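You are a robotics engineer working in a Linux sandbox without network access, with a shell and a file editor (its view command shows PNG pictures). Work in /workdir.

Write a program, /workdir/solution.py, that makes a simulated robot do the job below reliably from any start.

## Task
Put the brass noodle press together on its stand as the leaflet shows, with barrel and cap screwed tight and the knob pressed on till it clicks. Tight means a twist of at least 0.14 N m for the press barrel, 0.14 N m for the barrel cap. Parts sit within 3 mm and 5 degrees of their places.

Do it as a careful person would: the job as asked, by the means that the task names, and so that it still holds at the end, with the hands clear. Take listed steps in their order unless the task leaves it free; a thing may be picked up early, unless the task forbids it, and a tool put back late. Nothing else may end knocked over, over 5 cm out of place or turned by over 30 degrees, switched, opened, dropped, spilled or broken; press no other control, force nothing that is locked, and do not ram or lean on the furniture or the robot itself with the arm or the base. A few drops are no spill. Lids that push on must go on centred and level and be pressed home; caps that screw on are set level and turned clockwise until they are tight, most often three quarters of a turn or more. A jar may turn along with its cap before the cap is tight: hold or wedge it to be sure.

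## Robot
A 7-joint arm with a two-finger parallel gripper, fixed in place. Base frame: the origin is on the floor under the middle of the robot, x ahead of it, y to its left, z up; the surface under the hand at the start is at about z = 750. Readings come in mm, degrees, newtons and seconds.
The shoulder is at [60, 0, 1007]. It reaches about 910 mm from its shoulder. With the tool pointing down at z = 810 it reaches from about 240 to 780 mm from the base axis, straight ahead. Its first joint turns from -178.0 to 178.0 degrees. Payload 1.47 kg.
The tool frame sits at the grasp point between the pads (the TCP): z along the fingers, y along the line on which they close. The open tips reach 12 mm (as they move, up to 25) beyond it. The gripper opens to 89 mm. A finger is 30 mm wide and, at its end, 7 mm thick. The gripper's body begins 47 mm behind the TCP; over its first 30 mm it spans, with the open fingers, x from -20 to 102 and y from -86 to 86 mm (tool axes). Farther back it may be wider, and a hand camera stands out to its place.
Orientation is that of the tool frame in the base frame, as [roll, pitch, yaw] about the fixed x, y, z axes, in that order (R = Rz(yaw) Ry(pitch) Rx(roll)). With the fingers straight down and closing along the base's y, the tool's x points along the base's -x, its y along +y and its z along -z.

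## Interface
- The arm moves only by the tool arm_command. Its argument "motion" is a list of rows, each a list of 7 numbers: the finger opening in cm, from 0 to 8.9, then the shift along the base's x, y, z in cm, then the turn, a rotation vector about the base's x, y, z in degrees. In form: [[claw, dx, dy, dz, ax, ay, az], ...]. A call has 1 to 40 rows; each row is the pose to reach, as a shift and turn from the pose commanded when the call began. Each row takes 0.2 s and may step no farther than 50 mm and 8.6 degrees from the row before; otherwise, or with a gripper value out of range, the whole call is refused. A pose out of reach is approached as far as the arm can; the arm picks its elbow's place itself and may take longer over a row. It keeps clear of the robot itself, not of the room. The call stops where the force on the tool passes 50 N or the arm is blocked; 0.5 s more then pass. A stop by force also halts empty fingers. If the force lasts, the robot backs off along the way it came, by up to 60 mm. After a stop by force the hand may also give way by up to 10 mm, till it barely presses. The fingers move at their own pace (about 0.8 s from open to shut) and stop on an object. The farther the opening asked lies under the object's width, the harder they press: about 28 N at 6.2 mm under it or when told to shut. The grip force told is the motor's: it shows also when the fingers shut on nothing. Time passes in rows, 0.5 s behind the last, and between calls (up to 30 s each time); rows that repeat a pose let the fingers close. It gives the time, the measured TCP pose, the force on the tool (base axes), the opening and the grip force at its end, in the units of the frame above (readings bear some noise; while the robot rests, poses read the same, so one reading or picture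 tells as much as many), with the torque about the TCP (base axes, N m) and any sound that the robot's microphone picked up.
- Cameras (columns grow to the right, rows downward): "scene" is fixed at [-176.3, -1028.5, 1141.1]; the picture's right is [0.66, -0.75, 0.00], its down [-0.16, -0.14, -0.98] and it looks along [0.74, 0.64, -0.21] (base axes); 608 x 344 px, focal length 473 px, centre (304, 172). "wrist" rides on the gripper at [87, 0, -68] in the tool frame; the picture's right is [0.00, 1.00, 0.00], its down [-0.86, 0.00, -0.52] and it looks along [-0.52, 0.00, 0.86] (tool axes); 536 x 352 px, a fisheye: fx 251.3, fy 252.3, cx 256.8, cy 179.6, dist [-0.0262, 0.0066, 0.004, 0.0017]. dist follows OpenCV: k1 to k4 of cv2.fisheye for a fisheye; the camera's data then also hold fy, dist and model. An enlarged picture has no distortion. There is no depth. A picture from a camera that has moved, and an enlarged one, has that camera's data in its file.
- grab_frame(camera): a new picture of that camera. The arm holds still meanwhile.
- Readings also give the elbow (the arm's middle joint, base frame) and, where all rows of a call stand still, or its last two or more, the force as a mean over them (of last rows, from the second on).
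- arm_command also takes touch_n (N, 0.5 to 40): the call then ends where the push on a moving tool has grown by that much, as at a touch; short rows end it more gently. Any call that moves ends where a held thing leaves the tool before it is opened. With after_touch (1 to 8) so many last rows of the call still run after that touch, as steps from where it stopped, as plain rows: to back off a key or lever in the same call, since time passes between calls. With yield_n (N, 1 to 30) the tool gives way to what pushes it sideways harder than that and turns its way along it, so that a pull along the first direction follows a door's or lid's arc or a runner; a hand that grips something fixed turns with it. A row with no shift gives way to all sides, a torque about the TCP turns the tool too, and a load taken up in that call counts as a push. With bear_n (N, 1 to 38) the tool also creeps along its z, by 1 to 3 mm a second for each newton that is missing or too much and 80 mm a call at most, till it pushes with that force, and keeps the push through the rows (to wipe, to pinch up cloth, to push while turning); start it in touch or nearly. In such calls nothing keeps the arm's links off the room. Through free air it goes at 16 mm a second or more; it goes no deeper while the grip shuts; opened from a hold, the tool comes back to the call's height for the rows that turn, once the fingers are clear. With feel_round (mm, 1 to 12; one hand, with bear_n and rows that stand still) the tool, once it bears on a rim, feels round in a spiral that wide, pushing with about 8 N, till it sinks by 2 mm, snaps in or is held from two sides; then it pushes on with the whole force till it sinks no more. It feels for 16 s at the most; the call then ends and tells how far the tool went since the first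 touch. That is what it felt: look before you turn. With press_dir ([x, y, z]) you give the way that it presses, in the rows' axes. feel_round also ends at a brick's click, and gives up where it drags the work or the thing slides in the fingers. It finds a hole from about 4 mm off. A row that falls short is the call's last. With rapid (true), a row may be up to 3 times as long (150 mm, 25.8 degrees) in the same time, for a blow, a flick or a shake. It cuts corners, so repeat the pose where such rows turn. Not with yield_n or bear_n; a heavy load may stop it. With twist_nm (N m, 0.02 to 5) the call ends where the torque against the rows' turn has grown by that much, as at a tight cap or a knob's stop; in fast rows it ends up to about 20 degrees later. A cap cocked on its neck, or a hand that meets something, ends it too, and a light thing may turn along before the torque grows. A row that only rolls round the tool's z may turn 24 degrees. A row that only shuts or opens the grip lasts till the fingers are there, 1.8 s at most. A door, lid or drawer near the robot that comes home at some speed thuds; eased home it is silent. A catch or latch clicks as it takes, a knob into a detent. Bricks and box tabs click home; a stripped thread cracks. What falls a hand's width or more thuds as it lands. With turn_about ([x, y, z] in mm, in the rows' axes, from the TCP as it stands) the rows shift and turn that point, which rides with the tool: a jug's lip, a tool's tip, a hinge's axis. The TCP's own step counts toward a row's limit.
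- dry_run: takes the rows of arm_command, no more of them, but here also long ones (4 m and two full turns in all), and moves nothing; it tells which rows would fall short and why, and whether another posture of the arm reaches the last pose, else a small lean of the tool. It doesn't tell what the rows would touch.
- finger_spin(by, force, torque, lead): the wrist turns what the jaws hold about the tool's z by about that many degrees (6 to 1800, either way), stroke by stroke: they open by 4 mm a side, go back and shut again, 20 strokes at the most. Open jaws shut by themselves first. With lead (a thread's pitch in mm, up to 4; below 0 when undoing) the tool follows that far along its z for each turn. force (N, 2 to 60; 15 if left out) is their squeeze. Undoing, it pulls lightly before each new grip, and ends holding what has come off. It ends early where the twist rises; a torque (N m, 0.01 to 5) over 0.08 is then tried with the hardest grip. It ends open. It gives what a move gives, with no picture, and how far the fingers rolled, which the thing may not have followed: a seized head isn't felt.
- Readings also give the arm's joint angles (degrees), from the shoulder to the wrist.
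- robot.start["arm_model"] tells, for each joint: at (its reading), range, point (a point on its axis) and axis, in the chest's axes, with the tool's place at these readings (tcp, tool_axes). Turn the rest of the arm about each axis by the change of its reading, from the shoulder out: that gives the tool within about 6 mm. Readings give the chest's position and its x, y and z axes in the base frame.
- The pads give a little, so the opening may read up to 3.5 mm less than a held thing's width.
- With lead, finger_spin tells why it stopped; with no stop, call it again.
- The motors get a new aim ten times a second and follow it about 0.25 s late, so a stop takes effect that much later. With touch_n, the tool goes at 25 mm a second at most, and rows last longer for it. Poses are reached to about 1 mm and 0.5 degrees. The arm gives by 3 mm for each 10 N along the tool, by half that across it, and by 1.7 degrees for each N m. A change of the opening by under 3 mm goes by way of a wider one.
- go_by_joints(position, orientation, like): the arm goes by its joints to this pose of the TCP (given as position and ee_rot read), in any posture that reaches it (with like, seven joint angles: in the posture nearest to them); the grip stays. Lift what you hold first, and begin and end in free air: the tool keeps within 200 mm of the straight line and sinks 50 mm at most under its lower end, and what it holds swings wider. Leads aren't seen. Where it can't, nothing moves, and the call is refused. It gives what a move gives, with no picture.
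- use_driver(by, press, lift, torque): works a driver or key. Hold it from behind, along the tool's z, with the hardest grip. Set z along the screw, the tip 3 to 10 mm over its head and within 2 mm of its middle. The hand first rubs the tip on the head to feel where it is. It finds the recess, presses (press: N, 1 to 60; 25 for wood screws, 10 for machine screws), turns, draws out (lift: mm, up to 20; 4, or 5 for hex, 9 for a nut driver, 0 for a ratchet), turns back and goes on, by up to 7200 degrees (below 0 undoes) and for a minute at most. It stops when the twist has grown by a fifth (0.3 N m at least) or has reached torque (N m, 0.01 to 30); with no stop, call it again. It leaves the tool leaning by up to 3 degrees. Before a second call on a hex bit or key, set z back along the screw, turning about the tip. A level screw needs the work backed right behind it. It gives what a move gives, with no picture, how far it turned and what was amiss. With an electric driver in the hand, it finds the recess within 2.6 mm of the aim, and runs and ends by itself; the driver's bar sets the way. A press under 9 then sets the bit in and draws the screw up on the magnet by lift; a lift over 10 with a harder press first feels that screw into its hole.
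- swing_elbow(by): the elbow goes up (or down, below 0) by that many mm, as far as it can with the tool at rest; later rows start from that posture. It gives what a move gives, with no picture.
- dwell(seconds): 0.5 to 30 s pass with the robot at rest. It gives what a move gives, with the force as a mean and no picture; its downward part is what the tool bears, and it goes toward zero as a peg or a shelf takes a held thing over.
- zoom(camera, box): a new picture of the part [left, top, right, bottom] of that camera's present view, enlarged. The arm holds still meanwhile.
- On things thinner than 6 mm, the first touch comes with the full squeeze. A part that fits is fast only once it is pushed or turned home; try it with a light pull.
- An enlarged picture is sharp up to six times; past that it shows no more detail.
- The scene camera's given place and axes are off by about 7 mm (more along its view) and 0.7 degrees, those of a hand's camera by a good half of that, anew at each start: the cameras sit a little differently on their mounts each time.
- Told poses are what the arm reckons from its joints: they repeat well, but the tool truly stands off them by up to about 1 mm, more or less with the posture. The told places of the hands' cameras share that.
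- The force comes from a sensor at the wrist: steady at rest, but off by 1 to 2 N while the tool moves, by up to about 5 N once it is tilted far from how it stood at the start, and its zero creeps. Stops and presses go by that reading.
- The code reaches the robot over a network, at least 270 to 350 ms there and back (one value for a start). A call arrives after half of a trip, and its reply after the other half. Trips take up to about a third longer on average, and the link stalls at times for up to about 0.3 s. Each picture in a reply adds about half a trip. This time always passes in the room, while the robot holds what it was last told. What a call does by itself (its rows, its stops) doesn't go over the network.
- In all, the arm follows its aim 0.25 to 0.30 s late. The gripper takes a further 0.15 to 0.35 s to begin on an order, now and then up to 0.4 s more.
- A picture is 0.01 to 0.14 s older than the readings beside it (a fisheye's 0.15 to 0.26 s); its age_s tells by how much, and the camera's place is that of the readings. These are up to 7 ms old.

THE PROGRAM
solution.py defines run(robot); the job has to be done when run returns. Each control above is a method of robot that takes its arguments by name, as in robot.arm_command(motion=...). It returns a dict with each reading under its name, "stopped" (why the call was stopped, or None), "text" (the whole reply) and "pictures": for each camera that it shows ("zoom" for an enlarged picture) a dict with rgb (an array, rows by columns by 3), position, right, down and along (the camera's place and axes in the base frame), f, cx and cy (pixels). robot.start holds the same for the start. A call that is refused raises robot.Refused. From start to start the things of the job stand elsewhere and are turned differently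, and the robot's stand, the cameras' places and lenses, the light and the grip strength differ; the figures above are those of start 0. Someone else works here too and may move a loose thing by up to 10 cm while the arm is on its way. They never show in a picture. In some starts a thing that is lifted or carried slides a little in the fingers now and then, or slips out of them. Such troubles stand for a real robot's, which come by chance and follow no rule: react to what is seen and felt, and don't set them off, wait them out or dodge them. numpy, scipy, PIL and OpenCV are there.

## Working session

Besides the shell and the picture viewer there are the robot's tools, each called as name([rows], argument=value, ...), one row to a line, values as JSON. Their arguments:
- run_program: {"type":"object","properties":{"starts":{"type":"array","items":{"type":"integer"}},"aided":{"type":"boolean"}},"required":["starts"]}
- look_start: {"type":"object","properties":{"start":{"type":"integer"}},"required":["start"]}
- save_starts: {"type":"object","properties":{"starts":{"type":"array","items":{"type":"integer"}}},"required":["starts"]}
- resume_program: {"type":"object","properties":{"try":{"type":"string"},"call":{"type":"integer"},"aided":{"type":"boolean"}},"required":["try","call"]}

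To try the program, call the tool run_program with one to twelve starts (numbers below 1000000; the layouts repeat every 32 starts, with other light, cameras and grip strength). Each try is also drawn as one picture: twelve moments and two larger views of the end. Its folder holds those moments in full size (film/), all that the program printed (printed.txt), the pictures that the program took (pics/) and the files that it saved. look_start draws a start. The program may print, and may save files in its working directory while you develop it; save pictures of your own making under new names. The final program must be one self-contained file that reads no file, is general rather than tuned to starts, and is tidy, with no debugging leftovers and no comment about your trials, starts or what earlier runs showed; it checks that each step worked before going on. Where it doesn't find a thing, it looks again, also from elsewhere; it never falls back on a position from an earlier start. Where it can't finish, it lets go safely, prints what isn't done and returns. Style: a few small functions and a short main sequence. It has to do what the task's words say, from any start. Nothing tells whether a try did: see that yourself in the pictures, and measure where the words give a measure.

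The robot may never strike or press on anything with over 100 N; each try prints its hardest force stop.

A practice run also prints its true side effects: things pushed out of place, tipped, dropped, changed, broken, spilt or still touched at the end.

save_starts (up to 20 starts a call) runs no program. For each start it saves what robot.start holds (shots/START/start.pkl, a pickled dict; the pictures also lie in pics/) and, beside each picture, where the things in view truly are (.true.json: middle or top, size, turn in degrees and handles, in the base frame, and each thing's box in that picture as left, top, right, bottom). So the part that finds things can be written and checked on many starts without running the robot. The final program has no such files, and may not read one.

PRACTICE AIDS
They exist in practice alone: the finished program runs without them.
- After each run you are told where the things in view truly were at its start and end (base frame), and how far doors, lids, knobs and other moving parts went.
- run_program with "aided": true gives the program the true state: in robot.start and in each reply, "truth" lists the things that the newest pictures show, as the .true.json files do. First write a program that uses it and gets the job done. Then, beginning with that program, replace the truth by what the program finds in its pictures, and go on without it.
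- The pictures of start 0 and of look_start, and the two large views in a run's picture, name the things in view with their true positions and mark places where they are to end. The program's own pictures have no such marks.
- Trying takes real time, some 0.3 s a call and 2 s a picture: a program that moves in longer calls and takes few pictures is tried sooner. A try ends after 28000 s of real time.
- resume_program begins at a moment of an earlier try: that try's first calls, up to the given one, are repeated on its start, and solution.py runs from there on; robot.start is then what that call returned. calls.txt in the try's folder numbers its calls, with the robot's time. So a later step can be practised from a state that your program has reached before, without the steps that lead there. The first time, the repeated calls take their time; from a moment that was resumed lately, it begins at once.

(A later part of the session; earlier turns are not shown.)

run_program(starts=[0])

```text
start 0: the program ran to its end; ended at 300 s after 129 calls; force stops 0; side effects: none; picture: runs/008_start0/film.png
truly, at the start (base frame, mm): press stand middle [574.0, -382.0, 780.0], turned 170.0 degrees; noodle die middle [486.0, -195.0, 769.0], turned -92.0 degrees; plunger middle [622.0, 100.0, 809.0], turned -87.0 degrees; press barrel middle [453.0, -122.0, 805.0], turned -172.0 degrees; barrel cap middle [416.0, -305.0, 761.0], turned 32.0 degrees; wooden knob middle [535.0, -60.0, 775.0], turned -109.0 degrees; press board middle [544.0, -97.0, 758.0], turned -92.0 degrees; teaspoon middle [695.0, -70.0, 757.0], turned -84.0 degrees; tumbler middle [730.0, -205.0, 796.0], turned -90.0 degrees
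truly, at the end (base frame, mm): press stand middle [585.0, -390.0, 780.0], turned 170.0 degrees; noodle die middle [585.0, -391.0, 810.0], turned 72.0 degrees; plunger middle [622.0, 100.0, 809.0], turned -87.0 degrees; press barrel middle [453.0, -122.0, 805.0], turned -172.0 degrees; barrel cap middle [416.0, -305.0, 761.0], turned 32.0 degrees; wooden knob middle [535.0, -60.0, 775.0], turned -109.0 degrees; tumbler middle [730.0, -205.0, 796.0], turned -90.0 degrees; press board middle [544.0, -97.0, 758.0], turned -92.0 degrees; teaspoon middle [695.0, -70.0, 757.0], turned -84.0 degrees; mug middle [865.0, -225.0, 797.0], turned 110.0 degrees; leaflet middle [828.0, -607.0, 883.0], turned -94.0 degrees
Setback: the fingers did not close on the die.
Setback: the die is not where it was.
Setback: the die is not where it was.
Setback: the fingers did not close on the die.
Setback: the fingers met something on their way to the die.
Not fitted: die, barrel, plunger, cap, knob (the fingers met something on their way to the die).
```

```bash
cd /workdir; d=$(ls -d runs/*|tail -1); echo $d; cat $d/log.txt | cut -c1-200
```

```text
runs/008_start0
75 stand 0.54 [ 574.6 -382.2  750. ] tilt 0.0 to -56 [-1.31  1.29 -0.95] [0.02 0.24 0.15]
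75 survey die 0.52 [ 487.7 -194.8  768.3] tilt 3.9 to 17
75 survey barrel 0.51 [ 455.1 -122.   759. ] tilt 0.3 to 144
75 survey plunger 0.54 [623.1 100.2 750.6] tilt 0.3 to 154
75 survey cap 0.59 [ 418.5 -304.8  750.2] tilt 2.2 to -151
75 survey knob 0.44 [537.9 -58.8 756.8] tilt 4.6 to -137
110 locate die 0.67 [ 487.1 -195.6  766.5] tilt 1.3 to -96 #14
110 offset die [-87.5 186.5 -40.5] 1.3
110 grip die cost 83 bite 2.5 yaw -95 slant 0 rest 0
115 last look die 0.70 [ 486.4 -195.8  766.5] tilt 1.3 to -96 #17
128 press 0.56 [ 574.7 -382.1  750. ] tilt 0.0 to -66 #18
128 hold die 0.77 [ 0.6  0.  26.2] tilt 178.7 to -180 was [-0.6  0.  24.8] 0.77 #19
134 insert die proud 0.6
155 locate die 0.42 [ 571.1 -379.2  812.4] tilt 15.1 to 144 #20
155 offset die [-4.8  3.8  5.2] 15.1
155 grip die cost 60 bite 2.5 yaw -114 slant 0 rest 0
160 last look die 0.37 [ 569.2 -380.4  812.1] tilt 15.1 to 144 #23
165 >>> Setback: the fingers did not close on the die.
186 locate die 0.32 [ 573.9 -382.4  810.9] tilt 33.3 to 137 #24
186 offset die [-3.2  2.   2.9] 33.3
186 grip die cost 75 bite 2.5 yaw -8 slant 0 rest 0
195 last look die 0.00 [ 574.3 -380.8  810.3] tilt 33.3 to 137 #27
195 >>> Setback: the die is not where it was.
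218 locate die 0.33 [ 573.4 -382.8  811.5] tilt 33.7 to 138 #28
218 offset die [-3.8  1.5  3.5] 33.7
218 grip die cost 345 bite 2.5 yaw -8 slant 0 rest 180
227 last look die 0.00 [ 572.7 -381.   810.4] tilt 33.7 to 138 #31
227 >>> Setback: the die is not where it was.
250 locate die 0.32 [ 573.5 -383.   811.6] tilt 33.4 to 140 #32
250 offset die [-3.7  1.2  3.6] 33.4
250 grip die cost 91 bite 2.5 yaw 146 slant 0 rest 0
256 last look die 0.21 [ 574.  -382.6  811.7] tilt 33.4 to 140 #35
261 >>> Setback: the fingers did not close on the die.
285 locate die 0.34 [ 577.  -383.7  809.5] tilt 37.3 to 144 #36
285 offset die [-0.6  0.5  1.3] 37.3
285 grip die cost 369 bite 6.3 yaw -179 slant -2 rest 180
290 last look die 0.41 [ 576.6 -383.3  809.2] tilt 37.3 to 144 #39
296 >>> Setback: the fingers met something on their way to the die.
300 >>> Not fitted: die, barrel, plunger, cap, knob (the fingers met something on their way to the die).
```

```bash
cd /workdir && cat build.sh && cat dev/a_vision.py
```

```text
#!/bin/bash
# ./build.sh -> debug build; ./build.sh final -> clean solution.py
cd /workdir
if [ "$1" = final ]; then cat dev/a_vision.py dev/b_arm.py | grep -v '# DEBUG' > solution.py
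else cat dev/a_vision.py dev/b_arm.py dev/c_debug.py $1 > solution.py; fi
python3 -m py_compile solution.py && wc -l solution.py
"""Assemble the brass noodle press: die, barrel, plunger, cap and knob, in the leaflet's order.

Every part is a body of revolution, so its pose is a foot point and an axis. Poses are found by
fitting the part's outline to edges in wrist pictures. Units are mm, degrees and newtons.
"""
from collections import namedtuple
from itertools import cycle, product

import cv2
import numpy as np
from scipy import ndimage
from scipy.spatial import ConvexHull, cKDTree
from scipy.spatial.transform import Rotation

UP = np.array([0.0, 0.0, 1.0])
TABLE = 750.0
BOARD = TABLE + 8
OPEN = 89.0                                     # the gripper's widest opening
PLAY = 16.0                                     # how much wider than a part the fingers open
PRESS_REACH = 660.0                             # the stand's greatest distance from the shoulder
THREAD_PITCH = 2.0
TWIST = 0.22                                    # N m; tight is 0.14 or more
SURE = 0.3                                      # a fit with this score is believed
SHOULDER = np.array([60.0, 0.0, 1007.0])
CAMERA = np.array([86.5, 0.0, -68.0])           # in the tool frame
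VOXEL = 4.0
GRID_ORIGIN = np.array([280.0, -660.0, TABLE - 8])
GRID_SHAPE = (165, 285, 32)
RAY_STEPS = np.geomspace(0.8, 150, 70)
BRASS, RED, WOOD, EDGE = range(4)

Pose = namedtuple("Pose", "foot axis")
Fit = namedtuple("Fit", "score pose")
Hand = namedtuple("Hand", "position turn")


class Setback(Exception):
    """A step did not go as it should; it may be tried again."""


# ---------------------------------------------------------------- geometry

def unit(v):
    return v / np.maximum(np.linalg.norm(v, axis=-1, keepdims=True), 1e-9)


def tilt(axis):
    return np.degrees(np.arccos(np.clip(axis[2], -1, 1)))


def bearing(v):
    return np.degrees(np.arctan2(v[1], v[0]))


def euler(roll, pitch, yaw):
    return Rotation.from_euler("xyz", [roll, pitch, yaw], degrees=True).as_matrix()


def frame(axis):
    """The shortest rotation that takes the vertical to this axis."""
    return euler(0, tilt(axis), bearing(axis)) @ euler(0, 0, -bearing(axis))


def revolve(rz, angle):
    r, z, angle = np.broadcast_arrays(rz[..., 0], rz[..., 1], angle)
    return np.stack([r * np.cos(angle), r * np.sin(angle), z], -1)


class Shape:
    """A body of revolution, from anticlockwise (radius, height) sections."""

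    colour = BRASS

    def __init__(self, *sections):
        self.sections = [np.array(s, float) for s in sections]
        self.radius, self.height = np.vstack(self.sections).max(0)
        solid = np.zeros((1100, 400), np.uint8)
        rims, walls = [], []
        for corners in self.sections:
            cv2.fillPoly(solid, [np.int32((corners + [0, 2]) * 5 + 0.5)], 1)
            sides = np.roll(corners, -1, 0) - corners
            normals = unit(sides[:, ::-1] * [1, -1])
            walls.append([])
            for i, corner in enumerate(corners):
                if corner[0] > 0 and sides[i] @ normals[i - 1] < 0:
                    angle = np.arange(0, 2 * np.pi, 2 / corner[0])
                    rims.append(np.stack([revolve(v, angle) for v in (corner, normals[i - 1], normals[i])]))
                length = np.linalg.norm(sides[i])
                if 2 * corner[0] + sides[i, 0] > 0:
                    walls[-1] += [(corner + sides[i] * t / length, normals[i]) for t in np.arange(1, length, 2)]
        self.solid = cv2.erode(solid, np.ones((3, 3), np.uint8)) > 0
        self.rims = np.concatenate(rims, 1)
        self.walls = np.concatenate(walls).swapaxes(0, 1)
        self.skin = self.scatter(np.concatenate(walls), 900)[0]
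        self.probe = self.scatter(np.array(walls[0]), 120)
        self.middle = self.probe[0][:, 2].mean()

    @staticmethod
    def scatter(walls, count):
        """Points spread evenly over revolved walls, and their normals."""
        area = np.cumsum(walls[:, 0, 0])
        chosen = walls[np.searchsorted(area, np.linspace(0, area[-1], count, endpoint=False))]
        return revolve(chosen.swapaxes(0, 1), 2.39996 * np.arange(count))

    def points(self, pose):
        return pose.foot + self.skin @ frame(pose.axis).T

    def leaned(self, pose, axis):
        """The pose with another axis and the same middle."""
        return Pose(pose.foot + self.middle * (pose.axis - axis), axis)

    def contains(self, pose, points):
        x, y, z = np.moveaxis(np.float32(points - pose.foot) @ np.float32(frame(pose.axis)), -1, 0)
        return self.solid[np.int32(np.clip((z + 2) * 5 + 0.5, 0, 1099)),
                          np.int32(np.minimum(np.sqrt(x * x + y * y) * 5 + 0.5, 399))]

    def hides(self, pose, points, camera):
        rays = points + RAY_STEPS[:, None, None] * unit(camera - points)
        return self.contains(pose, rays).any(0)

    def outline(self, pose, camera):
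        """Points of the outline that a camera sees, and the outward normal at each."""
        turn = frame(pose.axis)
        eye = (camera - pose.foot) @ turn
        rim, before, after = self.rims
        a, b = (((eye - rim) * n).sum(1, keepdims=True) for n in (before, after))
        grazed = (a * b < 0) | (a > 0) & (abs(before[:, 2:]) > 0.9) | (b > 0) & (abs(after[:, 2:]) > 0.9)
        rim, outward = rim[grazed[:, 0]], (before + after)[grazed[:, 0]]
        across = unit(np.cross(np.cross(UP, rim), eye - rim))
        wall, normal = self.walls
        cosine = ((wall - [0, eye[2]]) * normal).sum(1) / (normal[:, 0] * np.hypot(*eye[:2]) + 1e-9)
        side = abs(cosine) < 1
        angles = np.arctan2(eye[1], eye[0]) + np.outer([-1, 1], np.arccos(cosine[side]))
        points = np.vstack([rim, *revolve(wall[side], angles)])
        normals = np.vstack([across * np.sign((across * outward).sum(1))[:, None], *revolve(normal[side], angles)])
        points, normals = pose.foot + points @ turn.T, normals @ turn.T
        seen = ~self.hides(pose, points, camera)
        return points[seen], normals[seen]


class Part(Shape):
    """A part of the press; its first section is the one that has the colour.

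    width, band: the diameter that is gripped, and between which heights
    lying, waists: the tilts at which it can rest other than upright, and the heights to grip it at then
    mouth, seat: its foot's height over the stand's where it begins to enter, and when home
    proud: how far above its seat it stops when it is lowered into place
    """

    def __init__(self, name, colour, *sections, width, band, lying=(), waists=(), mouth=0, seat=0, proud=0):
        super().__init__(*sections)
        self.name, self.colour, self.width, self.band = name, colour, width, band
        self.lying, self.waists = lying, waists or [np.mean(band)]
        self.mouth, self.seat, self.proud = mouth, seat, proud


STAND = Part("stand", BRASS,
             [(54, 2.4), (72, 2.4), (72, 12.2), (71.4, 12.9), (54.7, 12.9), (54, 12.2)],
             [(19, 38), (34, 38), (34, 45.7), (33.3, 46.3), (26.5, 46.3), (26.5, 59.5), (25.7, 60.3),
              (24, 60.3), (23.3, 59.5), (23.3, 57), (19.5, 57), (19, 56.5)],
             width=53, band=(48, 60))
DIE = Part("die", BRASS,
           [(0, 0), (21.6, 0), (22.4, 0.8), (22.4, 5.3), (21.6, 6.1), (0, 6.1)],
           width=45, band=(1, 6), mouth=60, seat=57, proud=3)
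BARREL = Part("barrel", BRASS,
              [(27.2, 0), (31.1, 0), (31.7, 0.6), (31.7, 17.8), (31.2, 18.3), (24.1, 18.3), (24.1, 94.2),
               (23.3, 95), (22, 95), (21.2, 94.2), (21.2, 15.5), (27.2, 15.5)],
              width=48, band=(55, 95), lying=(96, 180), waists=(45, 60), mouth=63, seat=47.5, proud=6)
PLUNGER = Part("plunger", BRASS,
               [(0, 0), (18.8, 0), (19.8, 1), (19.8, 14), (18.8, 15), (0, 15)],
               [(0, 15), (7, 15), (7, 104), (5, 104), (5, 116.5), (3.7, 117.8), (0, 117.8)],
               width=14, band=(85, 104), lying=(98,), waists=(65, 50, 85), mouth=142.5, seat=63)
CAP = Part("cap", BRASS,
           [(24.7, 0), (28, 0), (28.6, 0.6), (28.6, 15.5), (28.1, 16), (11.7, 16), (11.7, 22.6), (11.2, 23.1),
            (8.8, 23.1), (7.9, 22.2), (7.9, 12), (24.7, 12)],
           width=57, band=(3, 16), lying=(90, 180), mouth=181, seat=130.5, proud=6)
KNOB = Part("knob", RED,
            [(6.6, 0), (11.9, 0), (11.9, 15), (20.9, 18), (20.9, 27.5), (19.5, 30), (12, 35), (0, 35),
             (0, 15), (5.4, 15), (5.4, 1.2)],
            width=41.5, band=(12, 27), lying=(63, 90, 180), waists=(22.5,), mouth=181, seat=167, proud=2)
PARTS = (DIE, BARREL, PLUNGER, CAP, KNOB)


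def fingertip(opening):
    """How far the fingertips reach beyond the TCP."""
    return np.sqrt(55 ** 2 - (opening / 2 - 9) ** 2) - 29.8


def hand_boxes(opening):
    """The hand as (low, high) corners in the tool frame: six finger boxes, then body, camera, wrist."""
    y, z = opening / 2, fingertip(opening)
    finger = np.array([[(-15, y, z - 25), (15, y + 8, z)],
                       [(-16, y, z - 48), (16, y + 15, z - 18)],
                       [(-20, y, -77), (20, max(y + 42, 62), z - 46)]])
    return np.concatenate([finger, np.sort(finger * [1, -1, 1], 1),
                           [[(-39, -52, -170), (39, 52, -77)],
                            [(39, -22, -125), (122, 22, -58)],
                            [(-50, -50, -300), (50, 50, -150)]]])


def box_corners(boxes):
    pick = np.indices((2, 2, 2)).reshape(3, 8).T
    return np.where(pick, boxes[:, 1:], boxes[:, :1])


# ---------------------------------------------------------------- seeing

class Lens:
    """What is learnt about the wrist camera: its colour cast and how it sits on its mount."""

    def __init__(self, rgb):
        log = np.log(rgb.reshape(-1, 3) + 8.0)
        tint = log - log.mean(1, keepdims=True)
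        self.cast = np.median(tint[(np.ptp(tint, axis=1) < 0.35) & (log.mean(1) > 4)], 0)
        self.shift = np.zeros(3)
        self.turn = np.zeros(3)


class View:
    """An enlarged wrist picture. The fingers are masked out; solids are (shape, pose) of what is in the way."""

    def __init__(self, picture, lens, fingers, solids=()):
        self.picture, self.lens, self.solids = picture, lens, solids
        blurred = cv2.GaussianBlur(np.float32(picture["rgb"]), (0, 0), 0.7)
        self.log = np.float32(np.log(blurred + 8) - lens.cast)
        self.classes = self.classify()
        self.free = np.pad(np.ones(np.subtract(self.log.shape[:2], 4), np.uint8), 2)
        for corners in fingers:
            hull = cv2.convexHull(np.int32(self.project(corners)))
            cv2.fillConvexPoly(self.free, hull, 0)
            cv2.polylines(self.free, [hull], True, 0, int(picture["f"] / 50))

    @property
    def axes(self):
        told = np.array([self.picture[k] for k in ("right", "down", "along")])
        return Rotation.from_rotvec(-self.lens.turn).as_matrix() @ told

    @property
    def eye(self):
        return self.picture["position"] + self.lens.shift @ self.axes

    def project(self, points):
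        local = np.float32(points - self.eye) @ np.float32(self.axes.T)
        centre = np.float32([self.picture["cx"], self.picture["cy"]])
        return centre + np.float32(self.picture["f"]) * local[..., :2] / np.maximum(local[..., 2:], 5)

    def sample(self, image, points):
        """The image's values at a table of points, and whether each is in plain view."""
        pixels = self.project(points)
        return (cv2.remap(image, pixels, None, cv2.INTER_LINEAR),
                cv2.remap(self.free, pixels, None, cv2.INTER_NEAREST) > 0)

    def classify(self):
        """For each pixel, from 0 to 1: is it BRASS, RED, WOOD, on an EDGE?"""
        rg, gb = self.log[..., 0] - self.log[..., 1], self.log[..., 1] - self.log[..., 2]
        contrast = cv2.morphologyEx(self.log.mean(2), cv2.MORPH_GRADIENT, np.ones((3, 3)))
        return np.clip(np.dstack([(gb - rg - 0.2) / 0.2,
                                  (rg - 0.5 * gb - 0.11) / 0.08,
                                  (abs(gb - 0.3) < 0.16) & (abs(rg - 0.6 * gb) < 0.06),
                                  (contrast - 0.05) / 0.05]), 0, 1)

    def edges(self, shape, pose, span):
        """Outline points and normals, offsets along them, the edge strength there, and a pixel's size."""
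        points, normals = shape.outline(pose, self.eye)
        pixel = max((points.mean(0) - self.eye) @ self.axes[2], 50) / self.picture["f"]
        step = max(pixel / 2, span / 40)
        count = int(span / step) + 5
        offsets = np.arange(-count, count + 1) * step
        lines = points[:, None] + offsets[:, None] * normals[:, None]
        values, free = self.sample(self.log, lines)
        colour = self.sample(self.classes, lines)[0][..., shape.colour]
        leaving = np.maximum(ndimage.correlate1d(colour, np.sign(np.arange(5, -6, -1)) / 5, axis=1), 0)
        change = values[:, 2:] - values[:, :-2]
        shade = change.mean(2)
        strength = np.sqrt(4 * ((change - shade[..., None]) ** 2).sum(2) + 0.5 * shade ** 2)
        peak = strength == ndimage.maximum_filter1d(strength, 3, axis=1)
        strength = peak * free[:, 1:-1] * strength ** 2 / (strength ** 2 + 0.07 ** 2)
        seen = free[:, count]
        for solid, where in self.solids:
            if solid is not shape:
                seen = seen & ~solid.hides(where, points, self.eye)
        return points[seen], normals[seen], offsets[1:-1], strength[seen], leaving[seen, 1:-1], pixel


def solve(matches, span, stiffness):
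    """The step that best brings outline points onto edges, and the share of points that it does."""
    step = np.zeros(len(stiffness))
    for width in span * np.array([0.8, 0.5, 0.35, 0.25]):
        normal, target, support = stiffness.copy(), 0.0, []
        for rows, offsets, strength, leaving, pixel in matches:
            near = strength / (1 + ((offsets - (rows @ step)[:, None]) / max(width, pixel, 0.4)) ** 2) ** 2
            support.append(near.max(1))
            near *= 1 + leaving * span
            weight = near.max(1) / (pixel + 0.2) ** 2
            normal += rows.T @ (rows * weight[:, None])
            target += rows.T @ (weight * offsets[near.argmax(1)])
        step = np.linalg.solve(normal, target)
    support = np.concatenate(support)
    return step, support.sum() / (len(support) + 10)


def plausibility(shape, pose, views):
    """1 where the shape has its colour and sinks into neither the table nor a known solid."""
    points = shape.points(pose)
    if points[:, 2].min() < TABLE - 4:
        return 0.0
    if any(solid.contains(where, points).mean() > 0.12 for solid, where in views[0].solids if solid is not shape):
        return 0.0
    body = pose.foot + (shape.probe[0] - 2 * shape.probe[1]) @ frame(pose.axis).T
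    colour = np.concatenate([values[free] for values, free in (v.sample(v.classes, body[None]) for v in views)])
    return min(2 * colour[:, shape.colour].sum() / (len(colour) + 1), 1.0)


def fit(shape, pose, views, spans=(6, 3, 1.5, 1), plane=None, lens=None):
    """Refine a pose against the views; returns it with a score from 0 to 1.

    With plane, a normal, it moves only in that plane. With lens, the camera's mounting is refined too.
    """
    for span in spans:
        across = frame(pose.axis)[:, :2]
        stiffness = np.diag([1, 1, 1, 1e3, 1e3] + ([3, 3, 3, 1e6, 1e6, 1e6] if lens else []))
        if plane is not None:
            stiffness[:3, :3] += 1e8 * np.outer(plane, plane)
            stiffness[3:5, 3:5] += 1e10 * (np.eye(2) - np.outer(plane @ across, plane @ across))
        centre, matches = pose.foot + shape.middle * pose.axis, []
        for view in views:
            points, normals, *found = view.edges(shape, pose, span)
            rows = [normals, np.cross(points - centre, normals) @ across]
            if lens:
                rows += [-normals @ view.axes.T, -np.cross(points - view.eye, normals) @ view.axes.T]
            matches.append((np.hstack(rows), *found))
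        step, score = solve(matches, span, stiffness)
        axis = Rotation.from_rotvec(across @ step[3:5]).apply(pose.axis)
        pose = Pose(centre + step[:3] - shape.middle * axis, axis)
        if lens:
            lens.shift, lens.turn = lens.shift + step[5:8], lens.turn + step[8:]
    return Fit(score * plausibility(shape, pose, views), pose)


def best_fit(shape, starts, views, plane=None):
    """Fit roughly from every starting pose, then finely from the best three."""
    rough = sorted((fit(shape, pose, views, (8, 5, 3), plane) for pose in starts), key=lambda f: -f.score)
    fine = [fit(shape, f.pose, views, (4, 3, 2, 1), plane) for f in rough[:3]]
    return max(fine, key=lambda f: f.score, default=Fit(0.0, None))


def carve(views):
    """For each voxel over the table and each class, the share of the views that agree on it."""
    voxels = np.float32(GRID_ORIGIN + VOXEL * np.indices(GRID_SHAPE).reshape(3, GRID_SHAPE[0], -1).transpose(1, 2, 0))
    votes, count = np.float32(0), np.float32(0)
    for view in views:
        values, free = view.sample(view.classes, voxels)
        votes, count = votes + values * free[..., None], count + free[..., None]
    return np.moveaxis(votes / np.maximum(count, 2.5), -1, 0).reshape(-1, *GRID_SHAPE)


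def guesses(part, volume, axes, count):
    """Poses in which the part is filled with its colour and has none of it just outside."""
    hull = volume[part.colour].ravel() ** 3
    cells = np.flatnonzero(hull > 0.4)
    cells = cells[::1 + len(cells) // 20000]
    places = GRID_ORIGIN + VOXEL * np.column_stack(np.unravel_index(cells, GRID_SHAPE))
    strides = np.array([GRID_SHAPE[1] * GRID_SHAPE[2], GRID_SHAPE[2], 1])
    found = []
    for axis in axes if len(cells) else ():
        points, normals = part.probe @ frame(axis).T
        top = (points - 2 * normals)[points[:, 2].argmax()]
        inner, outer = (hull.take(cells[:, None] + np.int32(np.round((points + d * normals - top) / VOXEL)) @ strides,
                                  mode="clip").mean(1) for d in (-2, 4))
        score = (inner - outer) * (places[:, 2] - top[2] + points[:, 2].min() > TABLE - 5)
        for _ in range(4):
            best = score.argmax()
            found.append((score[best], Pose(places[best] - top, axis)))
            score[np.linalg.norm(places - places[best], axis=1) < 25] = -1
    return [pose for _, pose in sorted(found, key=lambda f: -f[0])[:count]]


def leaning(tilts, step):
    """Axes with these tilts, all round the vertical."""
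    return [euler(0, t, yaw) @ UP for t in tilts for yaw in range(0, 360 if t % 180 else 1, step)]


def search(part, volume, views):
    """The part's likeliest pose anywhere on the table."""
    starts = guesses(part, volume, [UP], 4) + guesses(part, volume, leaning([12], 60), 2)
    for angle in part.lying:
        starts += guesses(part, volume, leaning([angle], 15), 2 if angle == 180 else 8)
    return best_fit(part, starts, views)


def refine(part, pose, views):
    """The part's exact pose from close views; a squat part is tried in all the ways it can rest."""
    axes = [pose.axis, UP] + (leaning(part.lying, 45) if part.height < 2 * part.radius else [])
    pose = best_fit(part, [part.leaned(pose, axis) for axis in axes], views).pose
    return best_fit(part, [part.leaned(pose, frame(pose.axis) @ axis) for axis in leaning([0, 9], 60)], views)
```

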